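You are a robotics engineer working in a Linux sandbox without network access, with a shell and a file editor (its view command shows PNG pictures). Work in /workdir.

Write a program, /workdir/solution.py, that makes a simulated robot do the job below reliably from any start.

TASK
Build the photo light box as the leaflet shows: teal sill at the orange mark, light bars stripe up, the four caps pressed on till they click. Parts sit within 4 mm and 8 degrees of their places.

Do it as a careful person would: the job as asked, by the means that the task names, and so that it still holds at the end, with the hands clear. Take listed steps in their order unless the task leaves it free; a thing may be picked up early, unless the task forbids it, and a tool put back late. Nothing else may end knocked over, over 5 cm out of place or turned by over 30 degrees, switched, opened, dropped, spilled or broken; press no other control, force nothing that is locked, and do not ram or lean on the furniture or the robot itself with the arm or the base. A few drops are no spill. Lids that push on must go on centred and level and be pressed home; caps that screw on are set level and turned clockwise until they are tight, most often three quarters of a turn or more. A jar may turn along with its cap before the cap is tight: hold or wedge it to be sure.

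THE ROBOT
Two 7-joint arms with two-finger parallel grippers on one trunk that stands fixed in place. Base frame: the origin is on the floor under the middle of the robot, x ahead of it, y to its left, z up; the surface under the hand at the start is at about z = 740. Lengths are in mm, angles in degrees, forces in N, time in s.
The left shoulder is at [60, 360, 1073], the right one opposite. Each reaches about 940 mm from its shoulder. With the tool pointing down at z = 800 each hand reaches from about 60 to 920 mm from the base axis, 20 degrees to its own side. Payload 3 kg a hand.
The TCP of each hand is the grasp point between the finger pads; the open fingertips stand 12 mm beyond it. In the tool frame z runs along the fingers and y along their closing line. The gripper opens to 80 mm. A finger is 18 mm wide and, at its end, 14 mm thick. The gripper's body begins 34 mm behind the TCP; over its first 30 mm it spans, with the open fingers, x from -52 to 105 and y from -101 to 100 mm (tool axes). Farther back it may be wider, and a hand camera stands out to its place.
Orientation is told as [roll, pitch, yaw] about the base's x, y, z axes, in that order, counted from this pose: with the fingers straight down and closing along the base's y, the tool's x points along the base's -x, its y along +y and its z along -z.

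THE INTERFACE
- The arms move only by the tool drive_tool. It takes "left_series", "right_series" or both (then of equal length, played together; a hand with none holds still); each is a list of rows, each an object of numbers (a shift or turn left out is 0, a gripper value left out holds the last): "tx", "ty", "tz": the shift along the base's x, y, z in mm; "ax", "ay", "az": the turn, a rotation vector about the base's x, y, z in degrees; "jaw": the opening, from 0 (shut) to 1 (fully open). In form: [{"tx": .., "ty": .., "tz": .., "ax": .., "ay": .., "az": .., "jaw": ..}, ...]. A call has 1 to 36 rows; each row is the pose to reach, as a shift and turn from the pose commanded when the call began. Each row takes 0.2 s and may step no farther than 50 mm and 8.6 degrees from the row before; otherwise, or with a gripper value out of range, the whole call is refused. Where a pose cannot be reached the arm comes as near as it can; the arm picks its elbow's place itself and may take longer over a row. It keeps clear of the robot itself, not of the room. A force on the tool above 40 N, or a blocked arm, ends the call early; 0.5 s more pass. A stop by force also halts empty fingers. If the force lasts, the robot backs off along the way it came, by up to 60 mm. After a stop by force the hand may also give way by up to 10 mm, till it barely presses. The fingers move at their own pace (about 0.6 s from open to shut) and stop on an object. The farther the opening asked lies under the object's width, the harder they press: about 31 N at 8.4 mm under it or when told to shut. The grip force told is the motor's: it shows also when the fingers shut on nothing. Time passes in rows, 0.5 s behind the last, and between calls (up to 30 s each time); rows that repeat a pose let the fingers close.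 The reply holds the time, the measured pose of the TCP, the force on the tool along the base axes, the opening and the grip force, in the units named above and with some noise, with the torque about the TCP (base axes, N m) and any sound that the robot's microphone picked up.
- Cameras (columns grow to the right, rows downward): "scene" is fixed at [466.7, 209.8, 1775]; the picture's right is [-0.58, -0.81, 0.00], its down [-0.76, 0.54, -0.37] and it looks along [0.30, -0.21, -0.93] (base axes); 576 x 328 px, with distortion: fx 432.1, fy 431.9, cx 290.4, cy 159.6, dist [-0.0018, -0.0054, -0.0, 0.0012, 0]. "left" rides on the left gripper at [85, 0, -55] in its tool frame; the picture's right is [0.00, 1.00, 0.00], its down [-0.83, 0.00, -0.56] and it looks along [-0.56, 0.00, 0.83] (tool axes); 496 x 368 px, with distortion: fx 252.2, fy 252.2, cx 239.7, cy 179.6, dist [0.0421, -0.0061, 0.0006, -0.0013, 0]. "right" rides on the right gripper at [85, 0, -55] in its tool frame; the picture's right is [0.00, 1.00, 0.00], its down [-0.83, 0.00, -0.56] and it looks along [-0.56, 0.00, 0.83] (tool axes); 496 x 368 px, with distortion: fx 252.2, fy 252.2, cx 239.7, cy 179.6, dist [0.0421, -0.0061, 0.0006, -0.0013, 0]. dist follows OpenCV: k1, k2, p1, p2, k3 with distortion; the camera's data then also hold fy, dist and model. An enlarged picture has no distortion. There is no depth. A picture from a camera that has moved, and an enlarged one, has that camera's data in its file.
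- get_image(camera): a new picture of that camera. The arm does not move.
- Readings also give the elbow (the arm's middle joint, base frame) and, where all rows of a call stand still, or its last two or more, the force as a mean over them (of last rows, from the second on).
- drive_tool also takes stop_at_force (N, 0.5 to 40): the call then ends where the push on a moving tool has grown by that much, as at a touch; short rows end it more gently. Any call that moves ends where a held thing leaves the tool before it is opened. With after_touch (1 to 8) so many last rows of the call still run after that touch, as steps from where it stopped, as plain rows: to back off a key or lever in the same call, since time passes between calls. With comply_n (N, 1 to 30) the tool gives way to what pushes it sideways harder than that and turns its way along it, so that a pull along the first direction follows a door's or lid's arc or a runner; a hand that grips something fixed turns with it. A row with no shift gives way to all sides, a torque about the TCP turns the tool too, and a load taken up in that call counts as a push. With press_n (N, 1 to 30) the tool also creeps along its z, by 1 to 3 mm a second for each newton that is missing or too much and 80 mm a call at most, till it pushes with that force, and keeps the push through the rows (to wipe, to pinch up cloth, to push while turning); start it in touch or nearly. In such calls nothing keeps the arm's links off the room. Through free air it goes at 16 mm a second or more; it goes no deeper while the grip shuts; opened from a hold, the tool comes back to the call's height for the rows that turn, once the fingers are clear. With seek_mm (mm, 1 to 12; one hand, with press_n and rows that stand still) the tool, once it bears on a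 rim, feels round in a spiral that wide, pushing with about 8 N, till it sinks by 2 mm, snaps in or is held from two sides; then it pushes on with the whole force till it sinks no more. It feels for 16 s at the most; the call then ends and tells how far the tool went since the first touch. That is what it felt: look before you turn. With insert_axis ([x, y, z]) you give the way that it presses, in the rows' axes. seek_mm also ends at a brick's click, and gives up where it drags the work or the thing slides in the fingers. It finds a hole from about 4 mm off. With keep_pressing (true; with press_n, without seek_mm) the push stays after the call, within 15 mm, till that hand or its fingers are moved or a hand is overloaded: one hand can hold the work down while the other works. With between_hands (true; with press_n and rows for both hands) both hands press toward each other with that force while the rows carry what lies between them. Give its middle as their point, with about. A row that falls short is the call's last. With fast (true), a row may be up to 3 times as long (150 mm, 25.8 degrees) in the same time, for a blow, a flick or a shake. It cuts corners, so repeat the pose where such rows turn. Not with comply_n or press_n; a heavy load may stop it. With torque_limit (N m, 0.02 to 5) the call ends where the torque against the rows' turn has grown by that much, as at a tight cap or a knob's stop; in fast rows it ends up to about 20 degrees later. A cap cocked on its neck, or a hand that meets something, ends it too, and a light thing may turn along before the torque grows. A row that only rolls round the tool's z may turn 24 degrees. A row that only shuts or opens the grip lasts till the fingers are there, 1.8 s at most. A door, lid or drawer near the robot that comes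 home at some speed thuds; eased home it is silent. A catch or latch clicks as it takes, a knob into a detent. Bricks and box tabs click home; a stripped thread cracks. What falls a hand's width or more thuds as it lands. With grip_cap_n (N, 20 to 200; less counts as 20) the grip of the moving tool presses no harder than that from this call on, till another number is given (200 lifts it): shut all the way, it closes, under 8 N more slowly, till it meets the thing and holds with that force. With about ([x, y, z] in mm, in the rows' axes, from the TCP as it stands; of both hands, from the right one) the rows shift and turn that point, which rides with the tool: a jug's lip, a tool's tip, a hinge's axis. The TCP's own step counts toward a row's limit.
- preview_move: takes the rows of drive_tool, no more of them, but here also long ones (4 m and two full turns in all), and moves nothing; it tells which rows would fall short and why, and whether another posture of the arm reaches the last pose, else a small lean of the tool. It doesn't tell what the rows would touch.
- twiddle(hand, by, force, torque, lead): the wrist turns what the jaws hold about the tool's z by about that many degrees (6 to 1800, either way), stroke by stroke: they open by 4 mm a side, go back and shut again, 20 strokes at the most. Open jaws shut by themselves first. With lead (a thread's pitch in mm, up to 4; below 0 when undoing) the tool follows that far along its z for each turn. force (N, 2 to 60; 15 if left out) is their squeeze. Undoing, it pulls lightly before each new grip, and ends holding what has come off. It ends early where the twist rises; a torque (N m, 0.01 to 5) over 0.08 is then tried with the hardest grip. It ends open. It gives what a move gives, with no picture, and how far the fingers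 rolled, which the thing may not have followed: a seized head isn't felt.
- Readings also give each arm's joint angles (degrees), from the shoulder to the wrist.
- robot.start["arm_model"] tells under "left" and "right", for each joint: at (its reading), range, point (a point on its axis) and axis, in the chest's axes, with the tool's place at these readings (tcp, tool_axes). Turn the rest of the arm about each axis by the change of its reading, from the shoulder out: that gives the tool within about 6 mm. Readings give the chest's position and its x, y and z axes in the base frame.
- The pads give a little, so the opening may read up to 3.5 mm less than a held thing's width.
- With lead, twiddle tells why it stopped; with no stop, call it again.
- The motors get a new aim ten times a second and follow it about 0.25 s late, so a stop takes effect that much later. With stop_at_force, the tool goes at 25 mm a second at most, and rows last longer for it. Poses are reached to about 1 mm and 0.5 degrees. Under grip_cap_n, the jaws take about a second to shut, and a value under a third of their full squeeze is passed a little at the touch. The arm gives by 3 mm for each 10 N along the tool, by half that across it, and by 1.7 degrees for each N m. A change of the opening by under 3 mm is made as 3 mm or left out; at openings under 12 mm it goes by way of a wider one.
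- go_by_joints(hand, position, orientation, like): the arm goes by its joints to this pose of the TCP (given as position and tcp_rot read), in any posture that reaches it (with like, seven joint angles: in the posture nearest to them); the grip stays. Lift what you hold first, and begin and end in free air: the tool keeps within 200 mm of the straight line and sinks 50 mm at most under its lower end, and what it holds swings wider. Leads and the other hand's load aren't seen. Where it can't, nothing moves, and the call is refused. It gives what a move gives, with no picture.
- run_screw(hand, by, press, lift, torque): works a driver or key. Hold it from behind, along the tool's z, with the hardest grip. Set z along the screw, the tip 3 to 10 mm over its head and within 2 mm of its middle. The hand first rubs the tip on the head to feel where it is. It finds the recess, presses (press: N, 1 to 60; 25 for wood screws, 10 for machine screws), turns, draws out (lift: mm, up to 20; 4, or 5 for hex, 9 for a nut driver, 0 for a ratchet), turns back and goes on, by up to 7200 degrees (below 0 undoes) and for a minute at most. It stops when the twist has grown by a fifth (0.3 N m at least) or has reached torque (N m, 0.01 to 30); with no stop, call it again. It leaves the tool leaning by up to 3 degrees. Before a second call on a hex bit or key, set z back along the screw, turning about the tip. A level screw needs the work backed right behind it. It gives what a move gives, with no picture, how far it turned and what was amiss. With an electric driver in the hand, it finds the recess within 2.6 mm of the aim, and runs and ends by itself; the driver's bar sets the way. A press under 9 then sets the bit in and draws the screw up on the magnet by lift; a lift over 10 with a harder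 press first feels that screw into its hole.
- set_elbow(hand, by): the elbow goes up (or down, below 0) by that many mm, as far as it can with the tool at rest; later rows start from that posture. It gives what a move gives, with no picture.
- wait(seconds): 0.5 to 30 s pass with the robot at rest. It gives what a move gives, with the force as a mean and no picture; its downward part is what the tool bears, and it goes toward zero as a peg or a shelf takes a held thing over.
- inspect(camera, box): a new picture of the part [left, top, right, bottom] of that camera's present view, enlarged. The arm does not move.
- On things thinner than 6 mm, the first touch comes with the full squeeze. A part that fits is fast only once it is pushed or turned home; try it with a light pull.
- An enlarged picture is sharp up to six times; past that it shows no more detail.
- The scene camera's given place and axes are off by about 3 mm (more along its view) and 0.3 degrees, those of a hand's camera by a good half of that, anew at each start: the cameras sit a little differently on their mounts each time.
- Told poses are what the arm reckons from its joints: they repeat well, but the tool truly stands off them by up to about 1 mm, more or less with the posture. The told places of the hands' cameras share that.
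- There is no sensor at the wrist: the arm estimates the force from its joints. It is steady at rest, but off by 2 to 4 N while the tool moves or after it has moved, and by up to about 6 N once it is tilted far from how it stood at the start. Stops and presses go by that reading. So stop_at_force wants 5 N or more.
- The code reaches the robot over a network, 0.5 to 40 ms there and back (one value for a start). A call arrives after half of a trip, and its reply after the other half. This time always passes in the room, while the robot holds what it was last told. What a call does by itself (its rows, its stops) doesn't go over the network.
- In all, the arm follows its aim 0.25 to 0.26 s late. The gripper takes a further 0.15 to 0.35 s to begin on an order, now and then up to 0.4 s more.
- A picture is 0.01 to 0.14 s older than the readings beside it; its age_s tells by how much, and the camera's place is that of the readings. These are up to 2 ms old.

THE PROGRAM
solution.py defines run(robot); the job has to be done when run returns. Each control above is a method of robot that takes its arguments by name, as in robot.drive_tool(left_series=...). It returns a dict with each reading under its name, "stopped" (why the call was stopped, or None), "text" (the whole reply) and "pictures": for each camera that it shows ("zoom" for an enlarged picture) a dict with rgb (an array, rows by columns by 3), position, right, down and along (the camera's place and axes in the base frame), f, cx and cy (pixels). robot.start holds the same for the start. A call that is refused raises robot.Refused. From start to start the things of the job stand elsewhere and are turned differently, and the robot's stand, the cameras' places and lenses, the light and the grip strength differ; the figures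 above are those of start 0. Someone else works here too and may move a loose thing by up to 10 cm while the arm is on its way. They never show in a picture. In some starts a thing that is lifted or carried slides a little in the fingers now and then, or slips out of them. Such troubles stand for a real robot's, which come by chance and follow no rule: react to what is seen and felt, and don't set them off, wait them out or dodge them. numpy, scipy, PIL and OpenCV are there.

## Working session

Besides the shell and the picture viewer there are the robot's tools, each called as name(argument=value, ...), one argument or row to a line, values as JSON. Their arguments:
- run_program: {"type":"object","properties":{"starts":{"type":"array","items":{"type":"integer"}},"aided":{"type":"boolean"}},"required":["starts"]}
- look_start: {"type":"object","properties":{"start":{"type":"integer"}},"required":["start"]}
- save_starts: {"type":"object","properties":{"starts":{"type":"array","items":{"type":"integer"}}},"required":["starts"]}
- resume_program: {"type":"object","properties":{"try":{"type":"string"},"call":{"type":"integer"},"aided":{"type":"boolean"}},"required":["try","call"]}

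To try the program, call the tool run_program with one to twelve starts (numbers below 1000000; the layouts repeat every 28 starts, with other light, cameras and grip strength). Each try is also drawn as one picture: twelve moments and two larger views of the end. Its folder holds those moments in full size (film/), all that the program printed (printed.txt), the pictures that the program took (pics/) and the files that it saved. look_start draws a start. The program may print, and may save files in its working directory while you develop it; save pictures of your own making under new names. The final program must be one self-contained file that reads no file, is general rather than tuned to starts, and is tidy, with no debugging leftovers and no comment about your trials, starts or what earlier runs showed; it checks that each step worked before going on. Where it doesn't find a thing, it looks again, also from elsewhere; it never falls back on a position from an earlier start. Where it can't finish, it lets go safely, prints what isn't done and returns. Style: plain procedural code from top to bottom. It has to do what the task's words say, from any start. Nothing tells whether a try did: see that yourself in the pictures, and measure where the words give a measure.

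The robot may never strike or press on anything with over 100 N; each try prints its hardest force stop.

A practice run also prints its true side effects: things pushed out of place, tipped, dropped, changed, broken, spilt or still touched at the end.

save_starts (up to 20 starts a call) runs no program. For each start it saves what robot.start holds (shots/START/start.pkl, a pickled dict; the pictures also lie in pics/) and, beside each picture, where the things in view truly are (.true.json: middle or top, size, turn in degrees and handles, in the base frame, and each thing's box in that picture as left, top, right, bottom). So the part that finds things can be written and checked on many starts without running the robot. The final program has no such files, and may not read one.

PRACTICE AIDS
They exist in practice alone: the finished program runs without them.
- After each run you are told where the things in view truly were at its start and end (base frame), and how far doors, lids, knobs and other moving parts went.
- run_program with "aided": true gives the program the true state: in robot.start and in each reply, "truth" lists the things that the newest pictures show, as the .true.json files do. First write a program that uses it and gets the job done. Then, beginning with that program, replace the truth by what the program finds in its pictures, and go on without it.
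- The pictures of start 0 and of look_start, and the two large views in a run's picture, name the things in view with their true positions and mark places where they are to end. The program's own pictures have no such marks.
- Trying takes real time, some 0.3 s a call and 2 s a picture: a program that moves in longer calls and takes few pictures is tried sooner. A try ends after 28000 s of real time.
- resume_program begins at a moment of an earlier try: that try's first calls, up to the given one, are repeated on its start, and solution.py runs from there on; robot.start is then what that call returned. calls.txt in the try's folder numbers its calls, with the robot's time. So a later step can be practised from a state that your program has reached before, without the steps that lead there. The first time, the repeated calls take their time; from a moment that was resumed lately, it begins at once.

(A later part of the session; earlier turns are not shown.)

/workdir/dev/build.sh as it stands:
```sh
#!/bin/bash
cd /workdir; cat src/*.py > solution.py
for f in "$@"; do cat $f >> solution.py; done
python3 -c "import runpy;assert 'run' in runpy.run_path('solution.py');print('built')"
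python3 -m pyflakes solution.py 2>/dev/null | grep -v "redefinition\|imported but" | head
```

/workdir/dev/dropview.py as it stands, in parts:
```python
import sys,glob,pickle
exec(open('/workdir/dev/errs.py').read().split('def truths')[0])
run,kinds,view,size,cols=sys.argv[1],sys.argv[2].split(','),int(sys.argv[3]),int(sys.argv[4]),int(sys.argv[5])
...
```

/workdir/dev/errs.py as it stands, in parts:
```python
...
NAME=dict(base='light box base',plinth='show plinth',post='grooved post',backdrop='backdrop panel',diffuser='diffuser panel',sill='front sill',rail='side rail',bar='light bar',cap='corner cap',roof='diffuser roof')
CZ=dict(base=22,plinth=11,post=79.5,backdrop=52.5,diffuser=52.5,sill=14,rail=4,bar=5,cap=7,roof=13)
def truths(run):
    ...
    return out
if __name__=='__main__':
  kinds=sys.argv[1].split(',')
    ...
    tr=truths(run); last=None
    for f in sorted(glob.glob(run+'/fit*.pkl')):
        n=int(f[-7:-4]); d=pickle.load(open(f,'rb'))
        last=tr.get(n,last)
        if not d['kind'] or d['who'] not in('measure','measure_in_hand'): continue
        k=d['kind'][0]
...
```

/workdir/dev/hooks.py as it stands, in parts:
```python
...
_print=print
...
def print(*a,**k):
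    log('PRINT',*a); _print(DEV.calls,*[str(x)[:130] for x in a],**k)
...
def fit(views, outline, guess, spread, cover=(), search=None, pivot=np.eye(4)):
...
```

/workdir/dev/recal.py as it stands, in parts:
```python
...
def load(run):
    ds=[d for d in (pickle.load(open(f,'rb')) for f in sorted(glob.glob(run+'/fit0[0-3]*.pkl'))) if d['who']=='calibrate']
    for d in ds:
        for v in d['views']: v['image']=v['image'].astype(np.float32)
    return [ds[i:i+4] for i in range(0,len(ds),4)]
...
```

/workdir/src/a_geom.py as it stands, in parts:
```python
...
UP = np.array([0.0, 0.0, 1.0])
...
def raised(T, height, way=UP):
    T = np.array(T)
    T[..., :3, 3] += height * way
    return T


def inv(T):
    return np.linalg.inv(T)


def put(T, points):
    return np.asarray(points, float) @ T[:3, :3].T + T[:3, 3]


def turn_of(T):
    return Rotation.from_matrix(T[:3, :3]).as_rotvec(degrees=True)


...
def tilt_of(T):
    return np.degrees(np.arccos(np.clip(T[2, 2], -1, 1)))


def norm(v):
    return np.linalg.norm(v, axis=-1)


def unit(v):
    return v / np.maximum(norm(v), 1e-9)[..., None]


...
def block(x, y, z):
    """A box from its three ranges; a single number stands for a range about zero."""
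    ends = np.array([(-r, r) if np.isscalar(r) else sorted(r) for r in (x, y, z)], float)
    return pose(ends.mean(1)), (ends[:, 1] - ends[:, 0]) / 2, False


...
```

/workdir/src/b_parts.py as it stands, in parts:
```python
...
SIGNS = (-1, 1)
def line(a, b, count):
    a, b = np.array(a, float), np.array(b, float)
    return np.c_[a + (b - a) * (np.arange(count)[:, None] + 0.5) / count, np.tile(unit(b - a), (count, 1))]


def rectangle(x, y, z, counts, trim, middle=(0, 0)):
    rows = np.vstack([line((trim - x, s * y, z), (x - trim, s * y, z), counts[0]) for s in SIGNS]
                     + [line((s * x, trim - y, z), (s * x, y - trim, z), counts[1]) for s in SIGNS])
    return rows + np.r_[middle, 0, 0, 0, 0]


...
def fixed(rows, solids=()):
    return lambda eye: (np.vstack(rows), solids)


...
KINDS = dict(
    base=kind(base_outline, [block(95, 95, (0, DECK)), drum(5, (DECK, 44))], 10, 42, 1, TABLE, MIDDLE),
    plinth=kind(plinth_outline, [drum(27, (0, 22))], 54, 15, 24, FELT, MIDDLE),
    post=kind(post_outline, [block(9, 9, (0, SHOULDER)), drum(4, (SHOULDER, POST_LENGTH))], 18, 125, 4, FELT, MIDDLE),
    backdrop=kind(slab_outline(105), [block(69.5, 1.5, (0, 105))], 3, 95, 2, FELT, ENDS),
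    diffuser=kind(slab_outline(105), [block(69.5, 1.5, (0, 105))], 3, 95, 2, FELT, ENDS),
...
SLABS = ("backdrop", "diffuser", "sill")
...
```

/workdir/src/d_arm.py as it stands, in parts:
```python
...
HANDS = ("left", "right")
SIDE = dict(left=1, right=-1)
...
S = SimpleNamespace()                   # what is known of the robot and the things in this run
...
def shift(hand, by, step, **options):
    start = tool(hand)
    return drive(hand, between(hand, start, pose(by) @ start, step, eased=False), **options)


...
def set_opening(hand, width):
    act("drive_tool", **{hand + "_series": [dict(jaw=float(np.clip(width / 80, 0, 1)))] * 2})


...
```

View /workdir/runs/017_start5/film.png

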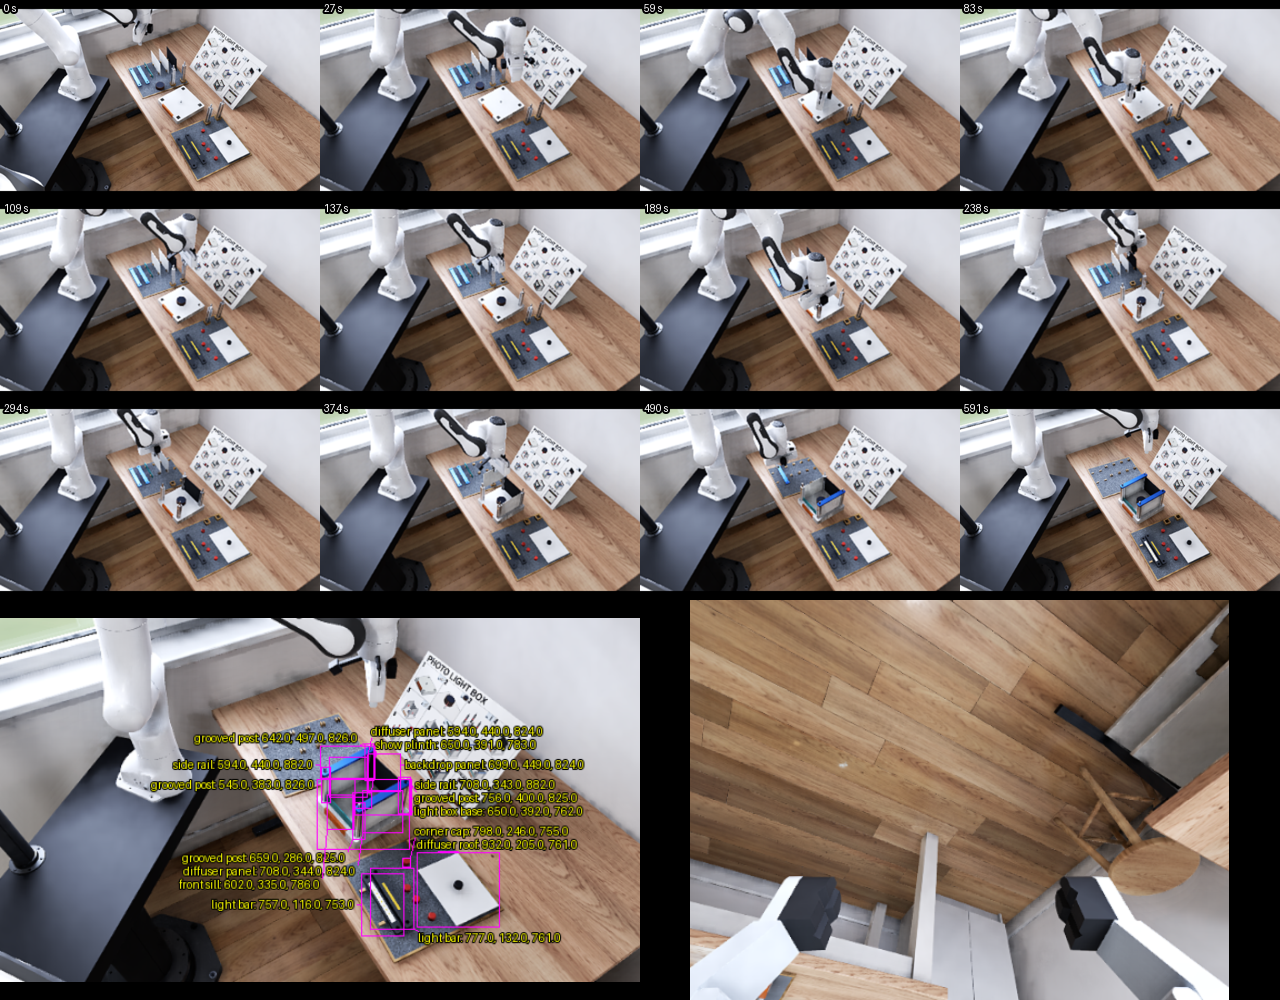

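```bash
cd /workdir && cat > /tmp/x.py <<'E'
def job(robot):
    S.robot,S.now,S.heard,S.held,S.busy=robot,robot.start,[],None,'left'
    S.shoulder = {h: np.add([0,0,1073], [60,360*SIDE[h],0]) for h in HANDS}
    for d in [(1,1,0)]*4+[(-1,-1,0)]*3:
        r=shift('left',4*unit(np.array(d,float)),0.5,stop_at_force=16)
        _print(d,S.now['left_position'],S.now['left_force'],S.now['left_wrist_torque'],bool(r))
    r=shift('left',40*unit(np.array([1,1,0.])),2,stop_at_force=16)
    _print(S.now['left_position'],S.now['left_force'],S.now['left_wrist_torque'],bool(r))
E
dev/build.sh dev/hooks.py /tmp/x.py
```

```text
built
```

resume_program(
  try="017_start5",
  call=54,
)

```text
start 5: the program ran to its end; ended at 77 s after 8 calls; force stops 0; side effects: lightbox base is still touched; picture: runs/018_start5/film.png
truly, at the start (base frame, mm): light box base middle [649.0, 391.0, 762.0], turned -40.0 degrees; show plinth middle [500.0, 494.0, 759.0], turned -51.0 degrees; grooved post middle [623.0, 580.0, 827.0], turned -51.0 degrees; grooved post middle [863.0, 352.0, 827.0], turned -50.0 degrees; grooved post middle [569.0, 535.0, 827.0], turned -51.0 degrees; grooved post middle [810.0, 307.0, 827.0], turned -50.0 degrees; backdrop panel middle [518.0, 710.0, 800.0], turned -51.0 degrees; diffuser panel middle [476.0, 675.0, 800.0], turned -51.0 degrees; diffuser panel middle [434.0, 640.0, 800.0], turned -51.0 degrees; front sill middle [393.0, 607.0, 762.0], turned -51.0 degrees; side rail middle [370.0, 560.0, 760.0], turned -51.0 degrees; light bar middle [777.0, 132.0, 761.0], turned -50.0 degrees; side rail middle [330.0, 527.0, 760.0], turned -51.0 degrees; light bar middle [737.0, 99.0, 761.0], turned -50.0 degrees; diffuser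 roof middle [932.0, 205.0, 761.0], turned -50.0 degrees; corner cap middle [798.0, 246.0, 755.0], turned -46.0 degrees
truly, at the end (base frame, mm): light box base middle [650.0, 392.0, 762.0], turned -40.0 degrees; show plinth middle [500.0, 494.0, 759.0], turned -51.0 degrees; grooved post middle [623.0, 580.0, 827.0], turned -51.0 degrees; grooved post middle [863.0, 352.0, 827.0], turned -50.0 degrees; grooved post middle [569.0, 535.0, 827.0], turned -51.0 degrees; grooved post middle [810.0, 307.0, 827.0], turned -50.0 degrees; backdrop panel middle [518.0, 710.0, 800.0], turned -51.0 degrees; diffuser panel middle [476.0, 675.0, 800.0], turned -51.0 degrees; diffuser panel middle [434.0, 640.0, 800.0], turned -51.0 degrees; front sill middle [393.0, 607.0, 762.0], turned -51.0 degrees; side rail middle [370.0, 560.0, 760.0], turned -51.0 degrees; light bar middle [777.0, 132.0, 761.0], turned -50.0 degrees; side rail middle [330.0, 527.0, 760.0], turned -51.0 degrees; light bar middle [737.0, 99.0, 761.0], turned -50.0 degrees; diffuser roof middle [932.0, 205.0, 761.0], turned -50.0 degrees; corner cap middle [798.0, 246.0, 755.0], turned -46.0 degrees
(1, 1, 0) [649.9, 390.9, 784.3] [-8.6, -4.5, 3.5] [0.25, -0.18, 0.41] False
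(1, 1, 0) [653.5, 393.6, 784.3] [-7.7, -4.1, 1.4] [0.17, -0.07, 0.27] False
(1, 1, 0) [655.9, 396.0, 784.5] [-7.7, -4.6, 1.5] [-0.01, -0.22, 0.15] False
(1, 1, 0) [656.9, 396.7, 784.2] [0.2, 2.2, 0.9] [-0.01, -0.13, 0.22] True
(-1, -1, 0) [654.5, 395.5, 784.5] [4.1, 3.2, 1.1] [0.19, -0.12, 0.29] False
(-1, -1, 0) [651.3, 393.3, 784.3] [4.3, 5.3, 0.9] [0.04, 0.01, 0.11] False
(-1, -1, 0) [648.3, 390.5, 784.6] [4.6, 5.4, 0.7] [0.26, 0.07, 0.18] False
[650.5, 391.7, 784.4] [3.0, 2.2, 0.6] [-0.19, -0.22, 0.17] True
```

```bash
cd /workdir && cat > /tmp/x.py <<'E'
def job(robot):
    S.robot,S.now,S.heard,S.held,S.busy=robot,robot.start,[],None,'left'
    S.shoulder = {h: np.add([0,0,1073], [60,360*SIDE[h],0]) for h in HANDS}
    def go(v,step):
        r=shift('left',np.array(v,float),step,stop_at_force=18)
        _print(v,S.now['left_position'],S.now['left_force'],S.now['left_wrist_torque'],bool(r))
    go((0,0,2),1); go((20,20,0),3); go((25,25,0),3); go((-45,-45,0),3); go((45,45,0),3); go((0,0,1),1); go((0,0,1),1); go((0,0,1),1)
    set_opening('left',26); go((0,0,50),10)
E
dev/build.sh dev/hooks.py /tmp/x.py
```

```text
built
```

resume_program(
  try="017_start5",
  call=54,
)

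```text
start 5: the program ran to its end; ended at 80 s after 10 calls; force stops 0; side effects: none; picture: runs/019_start5/film.png
truly, at the start (base frame, mm): light box base middle [649.0, 391.0, 762.0], turned -40.0 degrees; show plinth middle [500.0, 494.0, 759.0], turned -51.0 degrees; grooved post middle [623.0, 580.0, 827.0], turned -51.0 degrees; grooved post middle [863.0, 352.0, 827.0], turned -50.0 degrees; grooved post middle [569.0, 535.0, 827.0], turned -51.0 degrees; grooved post middle [810.0, 307.0, 827.0], turned -50.0 degrees; backdrop panel middle [518.0, 710.0, 800.0], turned -51.0 degrees; diffuser panel middle [476.0, 675.0, 800.0], turned -51.0 degrees; diffuser panel middle [434.0, 640.0, 800.0], turned -51.0 degrees; front sill middle [393.0, 607.0, 762.0], turned -51.0 degrees; side rail middle [370.0, 560.0, 760.0], turned -51.0 degrees; light bar middle [777.0, 132.0, 761.0], turned -50.0 degrees; side rail middle [330.0, 527.0, 760.0], turned -51.0 degrees; light bar middle [737.0, 99.0, 761.0], turned -50.0 degrees; diffuser roof middle [932.0, 205.0, 761.0], turned -50.0 degrees; corner cap middle [798.0, 246.0, 755.0], turned -46.0 degrees
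truly, at the end (base frame, mm): light box base middle [655.0, 397.0, 762.0], turned -35.0 degrees; show plinth middle [500.0, 494.0, 759.0], turned -51.0 degrees; grooved post middle [863.0, 352.0, 827.0], turned -50.0 degrees; grooved post middle [810.0, 307.0, 827.0], turned -50.0 degrees; backdrop panel middle [518.0, 710.0, 800.0], turned -51.0 degrees; diffuser panel middle [476.0, 675.0, 800.0], turned -51.0 degrees; front sill middle [393.0, 607.0, 762.0], turned -51.0 degrees; side rail middle [370.0, 560.0, 760.0], turned -51.0 degrees; light bar middle [777.0, 132.0, 761.0], turned -50.0 degrees; side rail middle [330.0, 527.0, 760.0], turned -51.0 degrees; light bar middle [737.0, 99.0, 761.0], turned -50.0 degrees; diffuser roof middle [932.0, 205.0, 761.0], turned -50.0 degrees; corner cap middle [798.0, 246.0, 755.0], turned -46.0 degrees; corner cap middle [812.0, 170.0, 755.0], turned -88.0 degrees; corner cap middle [838.0, 145.0, 755.0], turned -50.0 degrees; corner cap middle [880.0, 110.0, 755.0], turned 126.0 degrees
(0, 0, 2) [649.8, 390.9, 784.3] [-0.1, 0.4, -4.4] [0.25, -0.22, 0.32] False
(20, 20, 0) [669.2, 411.1, 784.5] [-3.3, -1.4, -4.8] [-0.21, 0.09, 0.39] False
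(25, 25, 0) [694.4, 435.3, 784.7] [-3.6, -2.1, -4.3] [-0.15, -0.22, 0.11] False
(-45, -45, 0) [650.3, 391.7, 785.6] [2.5, 3.2, -6.0] [0.25, 0.1, 0.05] False
(45, 45, 0) [658.2, 398.2, 785.5] [2.4, 1.7, -4.2] [-0.22, -0.15, -0.05] True
(0, 0, 1) [657.7, 397.9, 785.5] [1.8, 1.8, -7.5] [-0.08, -0.1, 0.13] False
(0, 0, 1) [656.0, 397.3, 785.5] [-0.6, -0.4, -9.3] [0.02, 0.0, 0.14] False
(0, 0, 1) [655.8, 397.3, 785.5] [-1.4, -0.4, -11.8] [0.07, 0.0, 0.1] False
(0, 0, 50) [656.1, 396.6, 839.7] [-0.5, -0.3, -0.2] [0.03, 0.04, -0.1] False
```

```bash
cd /workdir && export OMP_NUM_THREADS=1 && cat > dev/slides.py <<'E'
exec(open('/workdir/dev/errs.py').read().split("if __name__")[0])
def samples(runs):
  for run in runs:
    tr=truths(run); last=None; prev=None
    for f in sorted(glob.glob(run+'/fit*.pkl')):
        n=int(f[-7:-4]); fresh=n in tr; last=tr.get(n,last)
        if not fresh: continue
        d=pickle.load(open(f,'rb'))
        if not d['kind'] or d['who']!='measure_in_hand': continue
        k=d['held'].kind; c=put(d['guess'],CZ[k]*UP)
        cand=[t for t in last if t[0]==NAME[k] and norm(t[1]-c)<25]
        yield run,n,k,d,(min(cand,key=lambda t:norm(t[1]-c)) if cand else None)
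if __name__=='__main__':
  tot=0
  for run,n,k,d,t in samples(sys.argv[1:]):
    if t is None: continue
    tot+=1
    e=(t[1]-put(d['guess'],CZ[k]*UP))@d['guess'][:3,:3]
    if norm(e)>2 or abs(t[3]-tilt_of(d['guess']))>1.6: print(run[5:],n,k,'true-guess',e,'tilt',t[3],round(tilt_of(d['guess']),1),'z',round(d['guess'][2,3]))
  print(tot)
E
python3 dev/slides.py runs/014_* runs/017_*
```

```text
014_start1 189 roof true-guess [-0.   2.1 -0.3] tilt 5.0 0.4 z 921
014_start15 41 plinth true-guess [ 0.1  0.6 -1. ] tilt 0.0 2.4 z 779
014_start4 73 post true-guess [ 1.8 -0.5  1.3] tilt 0.0 0.4 z 777
014_start4 189 roof true-guess [-0.2  1.   0.9] tilt 4.0 0.2 z 920
014_start4 191 roof true-guess [0.2 1.  0.4] tilt 4.0 0.2 z 921
014_start6 74 post true-guess [  1.8   0.1 -11.9] tilt 0.0 0.4 z 777
014_start6 77 post true-guess [ 4.8  0.4 -8.3] tilt 3.0 0.7 z 797
014_start6 80 post true-guess [2.3 0.3 0.7] tilt 1.0 0.6 z 797
014_start6 83 post true-guess [2.4 0.6 0.9] tilt 1.0 0.5 z 798
014_start8 73 backdrop true-guess [-1.2 -0.7 -2. ] tilt 20.0 19.0 z 783
014_start8 91 diffuser true-guess [ -0.3   4.5 -18. ] tilt 3.0 8.0 z 778
017_start18 161 sill true-guess [-0.9 -0.1 -1.6] tilt 11.0 0.2 z 924
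017_start18 165 sill true-guess [1.  0.5 3.7] tilt 11.0 0.4 z 867
017_start4 122 diffuser true-guess [-3.1  0.1 -2.4] tilt 3.0 0.5 z 924
017_start4 126 diffuser true-guess [-2.1 -0.6 -2.8] tilt 2.0 0.5 z 867
017_start4 167 rail true-guess [ 0.4 -0.8  2.4] tilt 1.0 0.3 z 931
017_start5 49 post true-guess [-0.9  0.1 -3.3] tilt 0.0 0.6 z 797
017_start5 109 diffuser true-guess [ 0.8 -0.  -3. ] tilt 0.0 0.3 z 923
017_start5 113 diffuser true-guess [ 0.9  0.7 -3.1] tilt 0.0 0.2 z 867
017_start5 154 rail true-guess [ 0.4  0.9 -2.7] tilt 0.0 0.3 z 930
017_start6 47 plinth true-guess [-0.   0.2 -2.3] tilt 1.0 0.6 z 809
017_start6 102 backdrop true-guess [ 0.2  0.9 -1.8] tilt 20.0 19.1 z 783
017_start6 106 backdrop true-guess [ 1.6 -0.  -1.8] tilt 1.0 0.4 z 923
017_start6 136 diffuser true-guess [ 0.2 -0.5 -7.7] tilt 0.0 0.3 z 924
017_start6 161 sill true-guess [-1.6 -0.2 -1.8] tilt 5.0 0.3 z 924
017_start6 165 sill true-guess [-1.4  0.1 -2.1] tilt 5.0 0.5 z 867
017_start7 214 cap true-guess [ 0.4 -0.2 -0.4] tilt 2.0 0.4 z 930
497
```

```bash
cd /workdir && export OMP_NUM_THREADS=1 && cat > dev/inhand.py <<'E'
exec(open('/workdir/dev/slides.py').read().split("if __name__=='__main__':\n  tot")[0])
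def slab_outline2(height,ends):
    return fixed([rectangle(69.45, 1.5, z, (24, ends), 0.4) for z in (0, height)]
                 + [line((i * 69.45, j * 1.5, 1), (i * 69.45, j * 1.5, height - 1), 14) for i in SIGNS for j in SIGNS],
                 [block(69.45, 1.5, (0, height))])
def est(d,k,guess,ends,pen,pitch):
    ol=slab_outline2(2*KINDS[k].solids[0][1][2],ends) if k in SLABS else KINDS[k].outline
    snug,wide=(0.9,0.3,0.6,0.4,0.4,0.3),(0.9,0.4,6,0.4,pitch,0.3)
    at,s,_=fit(d['views'],ol,guess,(0.6,0.3,0.4,0.4,0.3,0.3),d['cover'],snug,d['piv'])
    sl,b,_=max((fit(d['views'],ol,raised(guess,-z),wide,d['cover'],wide,d['piv']) for z in (5,14)),key=lambda f:f[1])
    return (sl if b>s+pen else at),s,b
rng=np.random.default_rng(0); kinds=sys.argv[1].split(',')
for run,n,k,d,t in samples(sys.argv[2:]):
    if k not in kinds or t is None or not (d['guess'][2,3]>900 or k=='post' and d['guess'][2,3]>790): continue
    d['views']=[dict(v,image=v['image'].astype(np.float32)) for v in d['views']]
    if abs(t[3]-tilt_of(d['guess']))>1.6: continue
    g=d['guess']; o=''
    for slide in (0,rng.uniform(3,12)):
        T,s,b=est(d,k,raised(g,slide),30,0.06,1.0)
        if slide==0: T0=T
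        e=(put(T,CZ[k]*UP)-t[1])@g[:3,:3]; c=inv(T0 if slide else g)@T
        o+=f' | {slide:4.1f} s{s:.2f}/{b:.2f} err{e[[0,2]]} dfoot {c[0,3]:.1f} p{turn_of(c)[1]:.1f}'
    print(run[11:],n,k[:4],o,flush=True)
E
python3 dev/inhand.py sill,backdrop runs/017_* > /tmp/a & python3 dev/inhand.py diffuser runs/017_* > /tmp/b; wait; cat /tmp/a /tmp/b
```

```text
art17 105 back  |  0.0 s0.97/0.97 err[-0.8  0.6] dfoot 0.0 p-0.0 |  8.7 s0.64/0.97 err[-0.8  0.6] dfoot 0.0 p-0.0
art17 150 sill  |  0.0 s0.97/0.98 err[-0.6  1.1] dfoot -0.3 p0.5 |  5.4 s0.96/0.98 err[-2.4  5.1] dfoot -1.5 p-1.4
art18 105 back  |  0.0 s0.97/0.98 err[ 0.4 -0.2] dfoot 0.0 p0.0 |  3.4 s0.92/0.98 err[-0.5  2.6] dfoot -0.4 p-0.5
art18 151 sill  |  0.0 s0.97/0.98 err[-0.1 -0.2] dfoot -0.0 p0.7 |  3.1 s0.97/0.98 err[-0.7  2.8] dfoot -0.5 p-0.4
art4 97 back  |  0.0 s0.94/0.95 err[-1.3 -1.4] dfoot 0.1 p0.1 | 10.3 s0.70/0.95 err[-0.9 -2.4] dfoot 0.1 p0.3
art4 152 sill  |  0.0 s0.98/0.98 err[-1. -1.] dfoot -0.1 p0.1 | 11.2 s0.83/0.98 err[-0.7 -2.6] dfoot 0.2 p0.2
art5 93 back  |  0.0 s0.97/0.98 err[ 0.6 -0.1] dfoot -0.0 p0.2 |  8.5 s0.63/0.98 err[ 0.7 -0.7] dfoot 0.1 p0.1
art5 139 sill  |  0.0 s0.98/0.98 err[ 0.2 -0. ] dfoot -0.1 p0.7 |  9.6 s0.86/0.98 err[ 0.4 -1.2] dfoot 0.2 p0.2
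art6 106 back  |  0.0 s0.95/0.97 err[-1.4  1.5] dfoot 0.0 p0.2 |  7.9 s0.54/0.97 err[-1.  -0.6] dfoot 0.2 p0.2
art6 151 sill  |  0.0 s0.91/0.96 err[-0.1 -0.5] dfoot 0.0 p-0.1 | 11.4 s0.73/0.96 err[ 0.4 -7.3] dfoot 0.4 p0.3
art7 89 back  |  0.0 s0.95/0.95 err[-0.5 -0.2] dfoot -0.0 p0.2 | 10.3 s0.64/0.95 err[-0.5 -0.2] dfoot 0.0 p0.0
art7 134 sill  |  0.0 s0.98/0.98 err[-0.3  0.8] dfoot -0.1 p0.6 |  3.0 s0.97/0.98 err[-0.9  3.7] dfoot -0.5 p-0.3
art9 105 back  |  0.0 s0.93/0.94 err[-0.4 -0.3] dfoot -0.0 p0.2 | 10.7 s0.74/0.94 err[-0.4 -0.4] dfoot 0.0 p0.0
art9 150 sill  |  0.0 s0.93/0.94 err[ 0.2 -0. ] dfoot 0.1 p-0.3 |  3.3 s0.89/0.93 err[-0.5  3.2] dfoot -0.6 p-0.4
art17 120 diff  |  0.0 s0.85/0.84 err[-0.5  0.2] dfoot 0.1 p0.0 |  8.7 s0.67/0.85 err[-0.5  0.2] dfoot 0.0 p0.0
art17 135 diff  |  0.0 s0.83/0.83 err[-0.3  0.3] dfoot 0.1 p-0.1 |  5.4 s0.80/0.84 err[-1.3  5.2] dfoot -0.5 p-0.6
art18 121 diff  |  0.0 s0.83/0.84 err[-1.3  0.6] dfoot 0.0 p0.0 |  3.4 s0.81/0.84 err[-1.8  3.6] dfoot -0.3 p-0.3
art18 136 diff  |  0.0 s0.81/0.83 err[-1.1  0.4] dfoot -0.0 p0.0 |  3.1 s0.79/0.83 err[-1.5  3.2] dfoot -0.2 p-0.3
art4 112 diff  |  0.0 s0.68/0.60 err[ 0.  -1.1] dfoot 1.1 p-0.5 | 10.3 s0.28/0.83 err[-0.3 -1.9] dfoot -0.7 p0.5
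art4 137 diff  |  0.0 s0.65/0.65 err[-0.5 -0.7] dfoot 0.1 p-0.0 | 11.2 s0.39/0.66 err[-0.4 -1.3] dfoot 0.0 p0.1
art5 109 diff  |  0.0 s0.82/0.77 err[-1.4  2.6] dfoot -0.4 p-0.3 |  8.5 s0.47/0.85 err[-0.8 -0.8] dfoot 0.3 p0.3
art5 124 diff  |  0.0 s0.82/0.83 err[-0.8 -0.4] dfoot 0.0 p0.0 |  9.6 s0.44/0.83 err[-0.3 -3. ] dfoot 0.2 p0.3
art6 121 diff  |  0.0 s0.56/0.59 err[-1.2 -0. ] dfoot 0.1 p-0.0 |  7.9 s0.30/0.59 err[-2.1 -3. ] dfoot -2.3 p1.5
art6 136 diff  |  0.0 s0.57/0.84 err[-0.5 -1.3] dfoot -1.0 p0.8 | 11.4 s0.47/0.83 err[-0.7 -0.3] dfoot -0.1 p-0.1
art7 104 diff  |  0.0 s0.85/0.86 err[-0.2 -0.1] dfoot 0.1 p-0.0 | 10.3 s0.49/0.85 err[-0.1 -0.8] dfoot 0.1 p0.1
art7 119 diff  |  0.0 s0.84/0.85 err[-0.1 -0.4] dfoot 0.1 p-0.0 |  3.0 s0.82/0.85 err[-0.7  2.2] dfoot -0.3 p-0.3
art9 120 diff  |  0.0 s0.73/0.75 err[-0.7 -0.4] dfoot 0.0 p-0.0 | 10.7 s0.37/0.74 err[-0.4 -1.9] dfoot 0.1 p0.2
art9 135 diff  |  0.0 s0.70/0.70 err[-0.8 -0.9] dfoot -0.0 p-0.0 |  3.3 s0.59/0.70 err[-0.9 -0.6] dfoot -0.0 p-0.1
```

```bash
cd /workdir && wc -l src/*.py && cat src/a_geom.py src/b_parts.py
```

```text
  115 src/a_geom.py
  156 src/b_parts.py
  139 src/c_fit.py
  242 src/d_arm.py
  317 src/e_look.py
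  166 src/e_lost.py
  101 src/f_plan.py
  295 src/g_build.py
   93 src/h_run.py
 1624 total
from types import SimpleNamespace

import cv2
import numpy as np
from scipy.optimize import least_squares
from scipy.spatial.transform import Rotation

# ---------------------------------------------------------------- poses and solids
# A pose is a 4 x 4 matrix. A solid is (pose of its middle, half sizes, whether it is round).

UP = np.array([0.0, 0.0, 1.0])


def pose(place=(0, 0, 0), turn=(0, 0, 0)):
    T = np.eye(4)
    T[:3, :3] = cv2.Rodrigues(np.radians(np.array(turn, float)))[0]
    T[:3, 3] = place
    return T


def flat(place, yaw=0.0):
    return pose(place, (0, 0, yaw))


def raised(T, height, way=UP):
    T = np.array(T)
    T[..., :3, 3] += height * way
    return T


def inv(T):
    return np.linalg.inv(T)


def put(T, points):
    return np.asarray(points, float) @ T[:3, :3].T + T[:3, 3]


def turn_of(T):
    return Rotation.from_matrix(T[:3, :3]).as_rotvec(degrees=True)


def yaw_of(T):
    return np.degrees(np.arctan2(T[1, 0], T[0, 0]))


def tilt_of(T):
    return np.degrees(np.arccos(np.clip(T[2, 2], -1, 1)))


def norm(v):
    return np.linalg.norm(v, axis=-1)


def unit(v):
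    return v / np.maximum(norm(v), 1e-9)[..., None]


def dot(a, b):
    return (a * b).sum(-1, keepdims=True)


def wrap(angle):
    return (angle + 180) % 360 - 180


def block(x, y, z):
    """A box from its three ranges; a single number stands for a range about zero."""
    ends = np.array([(-r, r) if np.isscalar(r) else sorted(r) for r in (x, y, z)], float)
    return pose(ends.mean(1)), (ends[:, 1] - ends[:, 0]) / 2, False


def drum(radius, z):
    return block(radius, radius, z)[:2] + (True,)


def moved(T, solids):
    return [(T @ at, half, is_round) for at, half, is_round in solids]


def gaps(poses, halves, solids):
    """For each set of boxes (poses: sets x boxes x 4 x 4), its least gap to the solids, up to 30 mm."""
    least = np.full(len(poses), 30.0)
    if not solids:
        return least
    others, sizes = np.array([s[0] for s in solids]), np.array([s[1] for s in solids])
    extent = np.einsum("pbij,bj->pbi", np.abs(poses[..., :3, :3]), halves)[:, :, None]
    extent = extent + np.einsum("sij,sj->si", np.abs(others[:, :3, :3]), sizes)
    apart = poses[:, :, None, :3, 3] - others[:, :3, 3]
    p, b, s = np.nonzero((np.abs(apart) - extent).max(-1) < 30)
    mine, theirs = poses[p, b, :3, :3].transpose(0, 2, 1), others[s, :3, :3].transpose(0, 2, 1)
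    axes = np.concatenate([mine, theirs, np.cross(mine[:, :, None], theirs[:, None]).reshape(-1, 9, 3)], 1)
    axes = axes / np.maximum(norm(axes), 1e-3)[..., None]
    gap = np.abs(axes @ apart[p, b, s][..., None]) - np.abs(axes @ mine.transpose(0, 2, 1)) @ halves[b][..., None]
    gap -= np.abs(axes @ theirs.transpose(0, 2, 1)) @ sizes[s][..., None]
    np.minimum.at(least, p, gap[..., 0].max(1, initial=-99))
    return least


def hidden(eye, points, solids, grow):
    """Which of the points lie behind one of the solids, grown by that much."""
    out = np.zeros(len(points), bool)
    for at, half, is_round in solids:
        start = (eye - at[:3, 3]) @ at[:3, :3]
        way = (points - eye) @ at[:3, :3] + 1e-9
        ends = np.stack([(-half - grow - start) / way, (half + grow - start) / way])
        enter, leave = ends.min(0).max(1), ends.max(0).min(1)
        if is_round:
            a, b = (way[:, :2] ** 2).sum(1), way[:, :2] @ start[:2]
            root = np.sqrt(np.maximum(b * b - a * (start[:2] @ start[:2] - (half[0] + grow) ** 2), 0))
            enter, leave = np.maximum(enter, (-b - root) / a), np.minimum(leave, (-b + root) / a)
        out |= np.maximum(enter, 0) < np.minimum(leave, 1)
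    return out


# ---------------------------------------------------------------- the kit
# Each part has its origin in the middle of its underside, z up and x along its length. An outline gives,
# for an eye in that frame, rows of (edge point, edge direction) and the solids that may hide them.

TABLE = 740.0
FELT = TABLE + 8
DECK = 32.0             # the top of the base
PITCH = 75.0            # from the middle of the base to a socket, along each side
SHOULDER = 131.7        # the length of a post without its pin
POST_LENGTH = 159.0
SOCKET_DEPTH = 26.0
POST_TOP = DECK - SOCKET_DEPTH + SHOULDER
SIGNS = (-1, 1)


def line(a, b, count):
    a, b = np.array(a, float), np.array(b, float)
    return np.c_[a + (b - a) * (np.arange(count)[:, None] + 0.5) / count, np.tile(unit(b - a), (count, 1))]


def rectangle(x, y, z, counts, trim, middle=(0, 0)):
    rows = np.vstack([line((trim - x, s * y, z), (x - trim, s * y, z), counts[0]) for s in SIGNS]
                     + [line((s * x, trim - y, z), (s * x, y - trim, z), counts[1]) for s in SIGNS])
    return rows + np.r_[middle, 0, 0, 0, 0]


def ring(radius, z, count, x=0.0):
    t = np.arange(count) * 2 * np.pi / count
    return np.c_[x + radius * np.cos(t), radius * np.sin(t), np.full(count, z), -np.sin(t), np.cos(t), 0 * t]


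def flanks(radius, z, count, eye):
    """The two lines along which the eye sees an upright cylinder end."""
    angles = np.arctan2(eye[1], eye[0]) + np.arccos(radius / max(norm(eye[:2]), radius)) * np.array(SIGNS)
    return np.vstack([line((x, y, z[0]), (x, y, z[1]), count)
                      for x, y in zip(radius * np.cos(angles), radius * np.sin(angles))])


def all_round(rows):
    return np.vstack([np.c_[put(T, rows[:, :3]), put(T, rows[:, 3:])]
                      for T in (flat((0, 0, 0), yaw) for yaw in (0, 90, 180, 270))])


def fixed(rows, solids=()):
    return lambda eye: (np.vstack(rows), solids)


def facing(rim, eye):
    """Which points of a rectangle about the origin lie over a side that the eye sees."""
    return dot(rim[:, :2] * (1 - np.abs(rim[:, 3:5])), eye[:2] - rim[:, :2])[:, 0] > 0


SOCKET_EDGES = rectangle(9.5, 9.5, DECK, (8, 8), 1.2, (PITCH, PITCH))
BASE_EDGES = [all_round(SOCKET_EDGES), line((-87.1, -48, DECK), (-87.1, 48, DECK), 20),
              *(line((-93.5, s * 49.75, DECK), (-88, s * 49.75, DECK), 3) for s in SIGNS)]
POST_EDGES = all_round(np.vstack(
    [line((9, 9, 3), (9, 9, SHOULDER - 2), 30), line((4.5, -1.8, SHOULDER), (4.5, 1.8, SHOULDER), 3)]
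    + [rows for s in SIGNS for rows in (line((9, s * 2.3, 3), (9, s * 2.3, SHOULDER - 2), 16),
                                        line((9, s * 2.8, SHOULDER), (9, s * 8.5, SHOULDER), 5),
                                        line((5, s * 2.3, SHOULDER), (8.5, s * 2.3, SHOULDER), 3),
                                        line((9, s * 2.8, 0), (9, s * 8.5, 0), 6))]))
POST_BODY = [block((i * 2.3, i * 9), (j * 2.3, j * 9), (0, SHOULDER)) for i in SIGNS for j in SIGNS] + [
    block(4.5, 4.5, (0, SHOULDER)), drum(4, (SHOULDER, POST_LENGTH - 2.3))]


def base_outline(eye):
    rim = rectangle(95, 95, DECK, (36, 36), 9)
    return np.vstack(BASE_EDGES + [rim[~facing(rim, eye)]]), ()


def post_outline(eye):
    return np.vstack([POST_EDGES, ring(1.75, POST_LENGTH, 8), ring(4, POST_LENGTH - 2.3, 20),
                      flanks(4, (SHOULDER + 2, POST_LENGTH - 3), 9, eye)]), POST_BODY


def round_outline(radius, top_radius, foot, rim, top):
    return lambda eye: (np.vstack([ring(top_radius, top, 36), ring(radius, rim, 36), ring(radius, foot, 36),
                                   flanks(radius, (foot + 1, rim - 1), 6, eye)]), [drum(radius, (foot, rim))])


def slab_outline(height):
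    return fixed([rectangle(69.45, 1.5, z, (24, 10), 0.4) for z in (0, height)]
                 + [line((i * 69.45, j * 1.5, 1), (i * 69.45, j * 1.5, height - 1), 14) for i in SIGNS for j in SIGNS],
                 [block(69.45, 1.5, (0, height))])


def beam_outline(height, *more):
    return fixed([rectangle(87, 11, height, (36, 8), 4), ring(4.7, height, 20, PITCH),
                  ring(4.7, height, 20, -PITCH), *more])


def plinth_outline(eye):
    return np.vstack([ring(24, 22, 48), ring(26, 22, 48), ring(27, 0, 48), flanks(27, (1, 20), 6, eye)]), [drum(26.8, (0, 21))]


def roof_outline(eye):
    rows, knob = round_outline(11, 9.1, 14, 23.7, 26)(eye)
    rim = rectangle(84, 62, 8, (30, 24), 2)
    rim[facing(rim, eye), 2] = 5
    return np.vstack([rim, rows[36:]]), knob


def kind(outline, solids, width, grip_height, turns, rest, tips):
    """width and grip_height: where the pads take it; turns: how many turns about z look alike;
    rest: its height on the tray; tips: its points that have to meet something."""
    return SimpleNamespace(outline=outline, solids=solids, width=width, grip_height=grip_height, turns=turns,
                           rest=rest, tips=np.array(tips, float))


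MIDDLE, ENDS, HOLES = [(0, 0, 0)], [(-69.5, 0, 0), (69.5, 0, 0)], [(-PITCH, 0, 0), (PITCH, 0, 0)]
KINDS = dict(
    base=kind(base_outline, [block(95, 95, (0, DECK)), drum(5, (DECK, 44))], 10, 42, 1, TABLE, MIDDLE),
    plinth=kind(plinth_outline, [drum(27, (0, 22))], 54, 15, 24, FELT, MIDDLE),
    post=kind(post_outline, [block(9, 9, (0, SHOULDER)), drum(4, (SHOULDER, POST_LENGTH))], 18, 125, 4, FELT, MIDDLE),
    backdrop=kind(slab_outline(105), [block(69.5, 1.5, (0, 105))], 3, 95, 2, FELT, ENDS),
    diffuser=kind(slab_outline(105), [block(69.5, 1.5, (0, 105))], 3, 95, 2, FELT, ENDS),
    sill=kind(slab_outline(28), [block(69.5, 1.5, (0, 28))], 3, 19, 2, FELT, ENDS),
    rail=kind(beam_outline(8), [block(87, 11, (0, 8))], 22, 4, 2, FELT + 8, HOLES),
    bar=kind(beam_outline(10, rectangle(40.1, 3, 10, (16, 4), 0.7)), [block(87, 11, (0, 10))], 22, 5, 2,
             FELT + 8, HOLES),
    cap=kind(round_outline(9, 7, 0.2, 12, 14), [drum(9, (0, 14))], 18, 10, 24, FELT, MIDDLE),
    roof=kind(roof_outline, [block(84, 62, (5, 8)), drum(11, (8, 26))], 22, 20, 2, FELT,
              [(-84, 0, 0), (84, 0, 0)]))
SLABS = ("backdrop", "diffuser", "sill")
BEAMS = ("rail", "bar")

# The two trays, each named for the parts in its first two rests. x runs from the first rest to the back.
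TRAYS = dict(
    rail=dict(x=(-20, 290), y=(-173, 107), loose=dict(plinth=1),
              holds=[("rail", 0, 0), ("rail", 52, 0), ("sill", 100.4, 21), ("diffuser", 150.4, 21),
                     ("diffuser", 205.4, 21), ("backdrop", 260.4, 21), ("post", 190, -146), ("post", 260, -146)]),
    bar=dict(x=(-20, 290), y=(-140, 140), loose=dict(cap=4, roof=1),
             holds=[("bar", 0, 0), ("bar", 52, 0), ("post", 190, 112), ("post", 260, 112)]))


def holder_solids(name):
    if name == "post":
        return [block(15, 15, (0, 17))]
    if name in SLABS:
        return [block((s * 38, s * 53), 8, (0, 11)) for s in SIGNS]
    return [block((s * 38, s * 54), 10, (0, 8)) for s in SIGNS]


# The leaflet's steps: each kind of part and its places. The base's x runs from the orange mark to the back.
CORNERS = [(i * PITCH, j * PITCH) for i in SIGNS for j in SIGNS]
STEPS = [("plinth", [flat((0, 0, DECK))]),
         ("post", [flat((x, y, DECK - SOCKET_DEPTH)) for x, y in CORNERS]),
         ("backdrop", [flat((PITCH, 0, DECK), 90)]),
         ("diffuser", [flat((0, s * PITCH, DECK)) for s in SIGNS]),
         ("sill", [flat((-PITCH, 0, DECK), 90)]),
         ("rail", [flat((0, s * PITCH, POST_TOP)) for s in SIGNS]),
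         ("bar", [flat((s * PITCH, 0, POST_TOP + 8), 90) for s in SIGNS]),
         ("cap", [flat((x, y, POST_TOP + 18)) for x, y in CORNERS]),
         ("roof", [flat((0, 0, POST_TOP + 3), 90)])]
```

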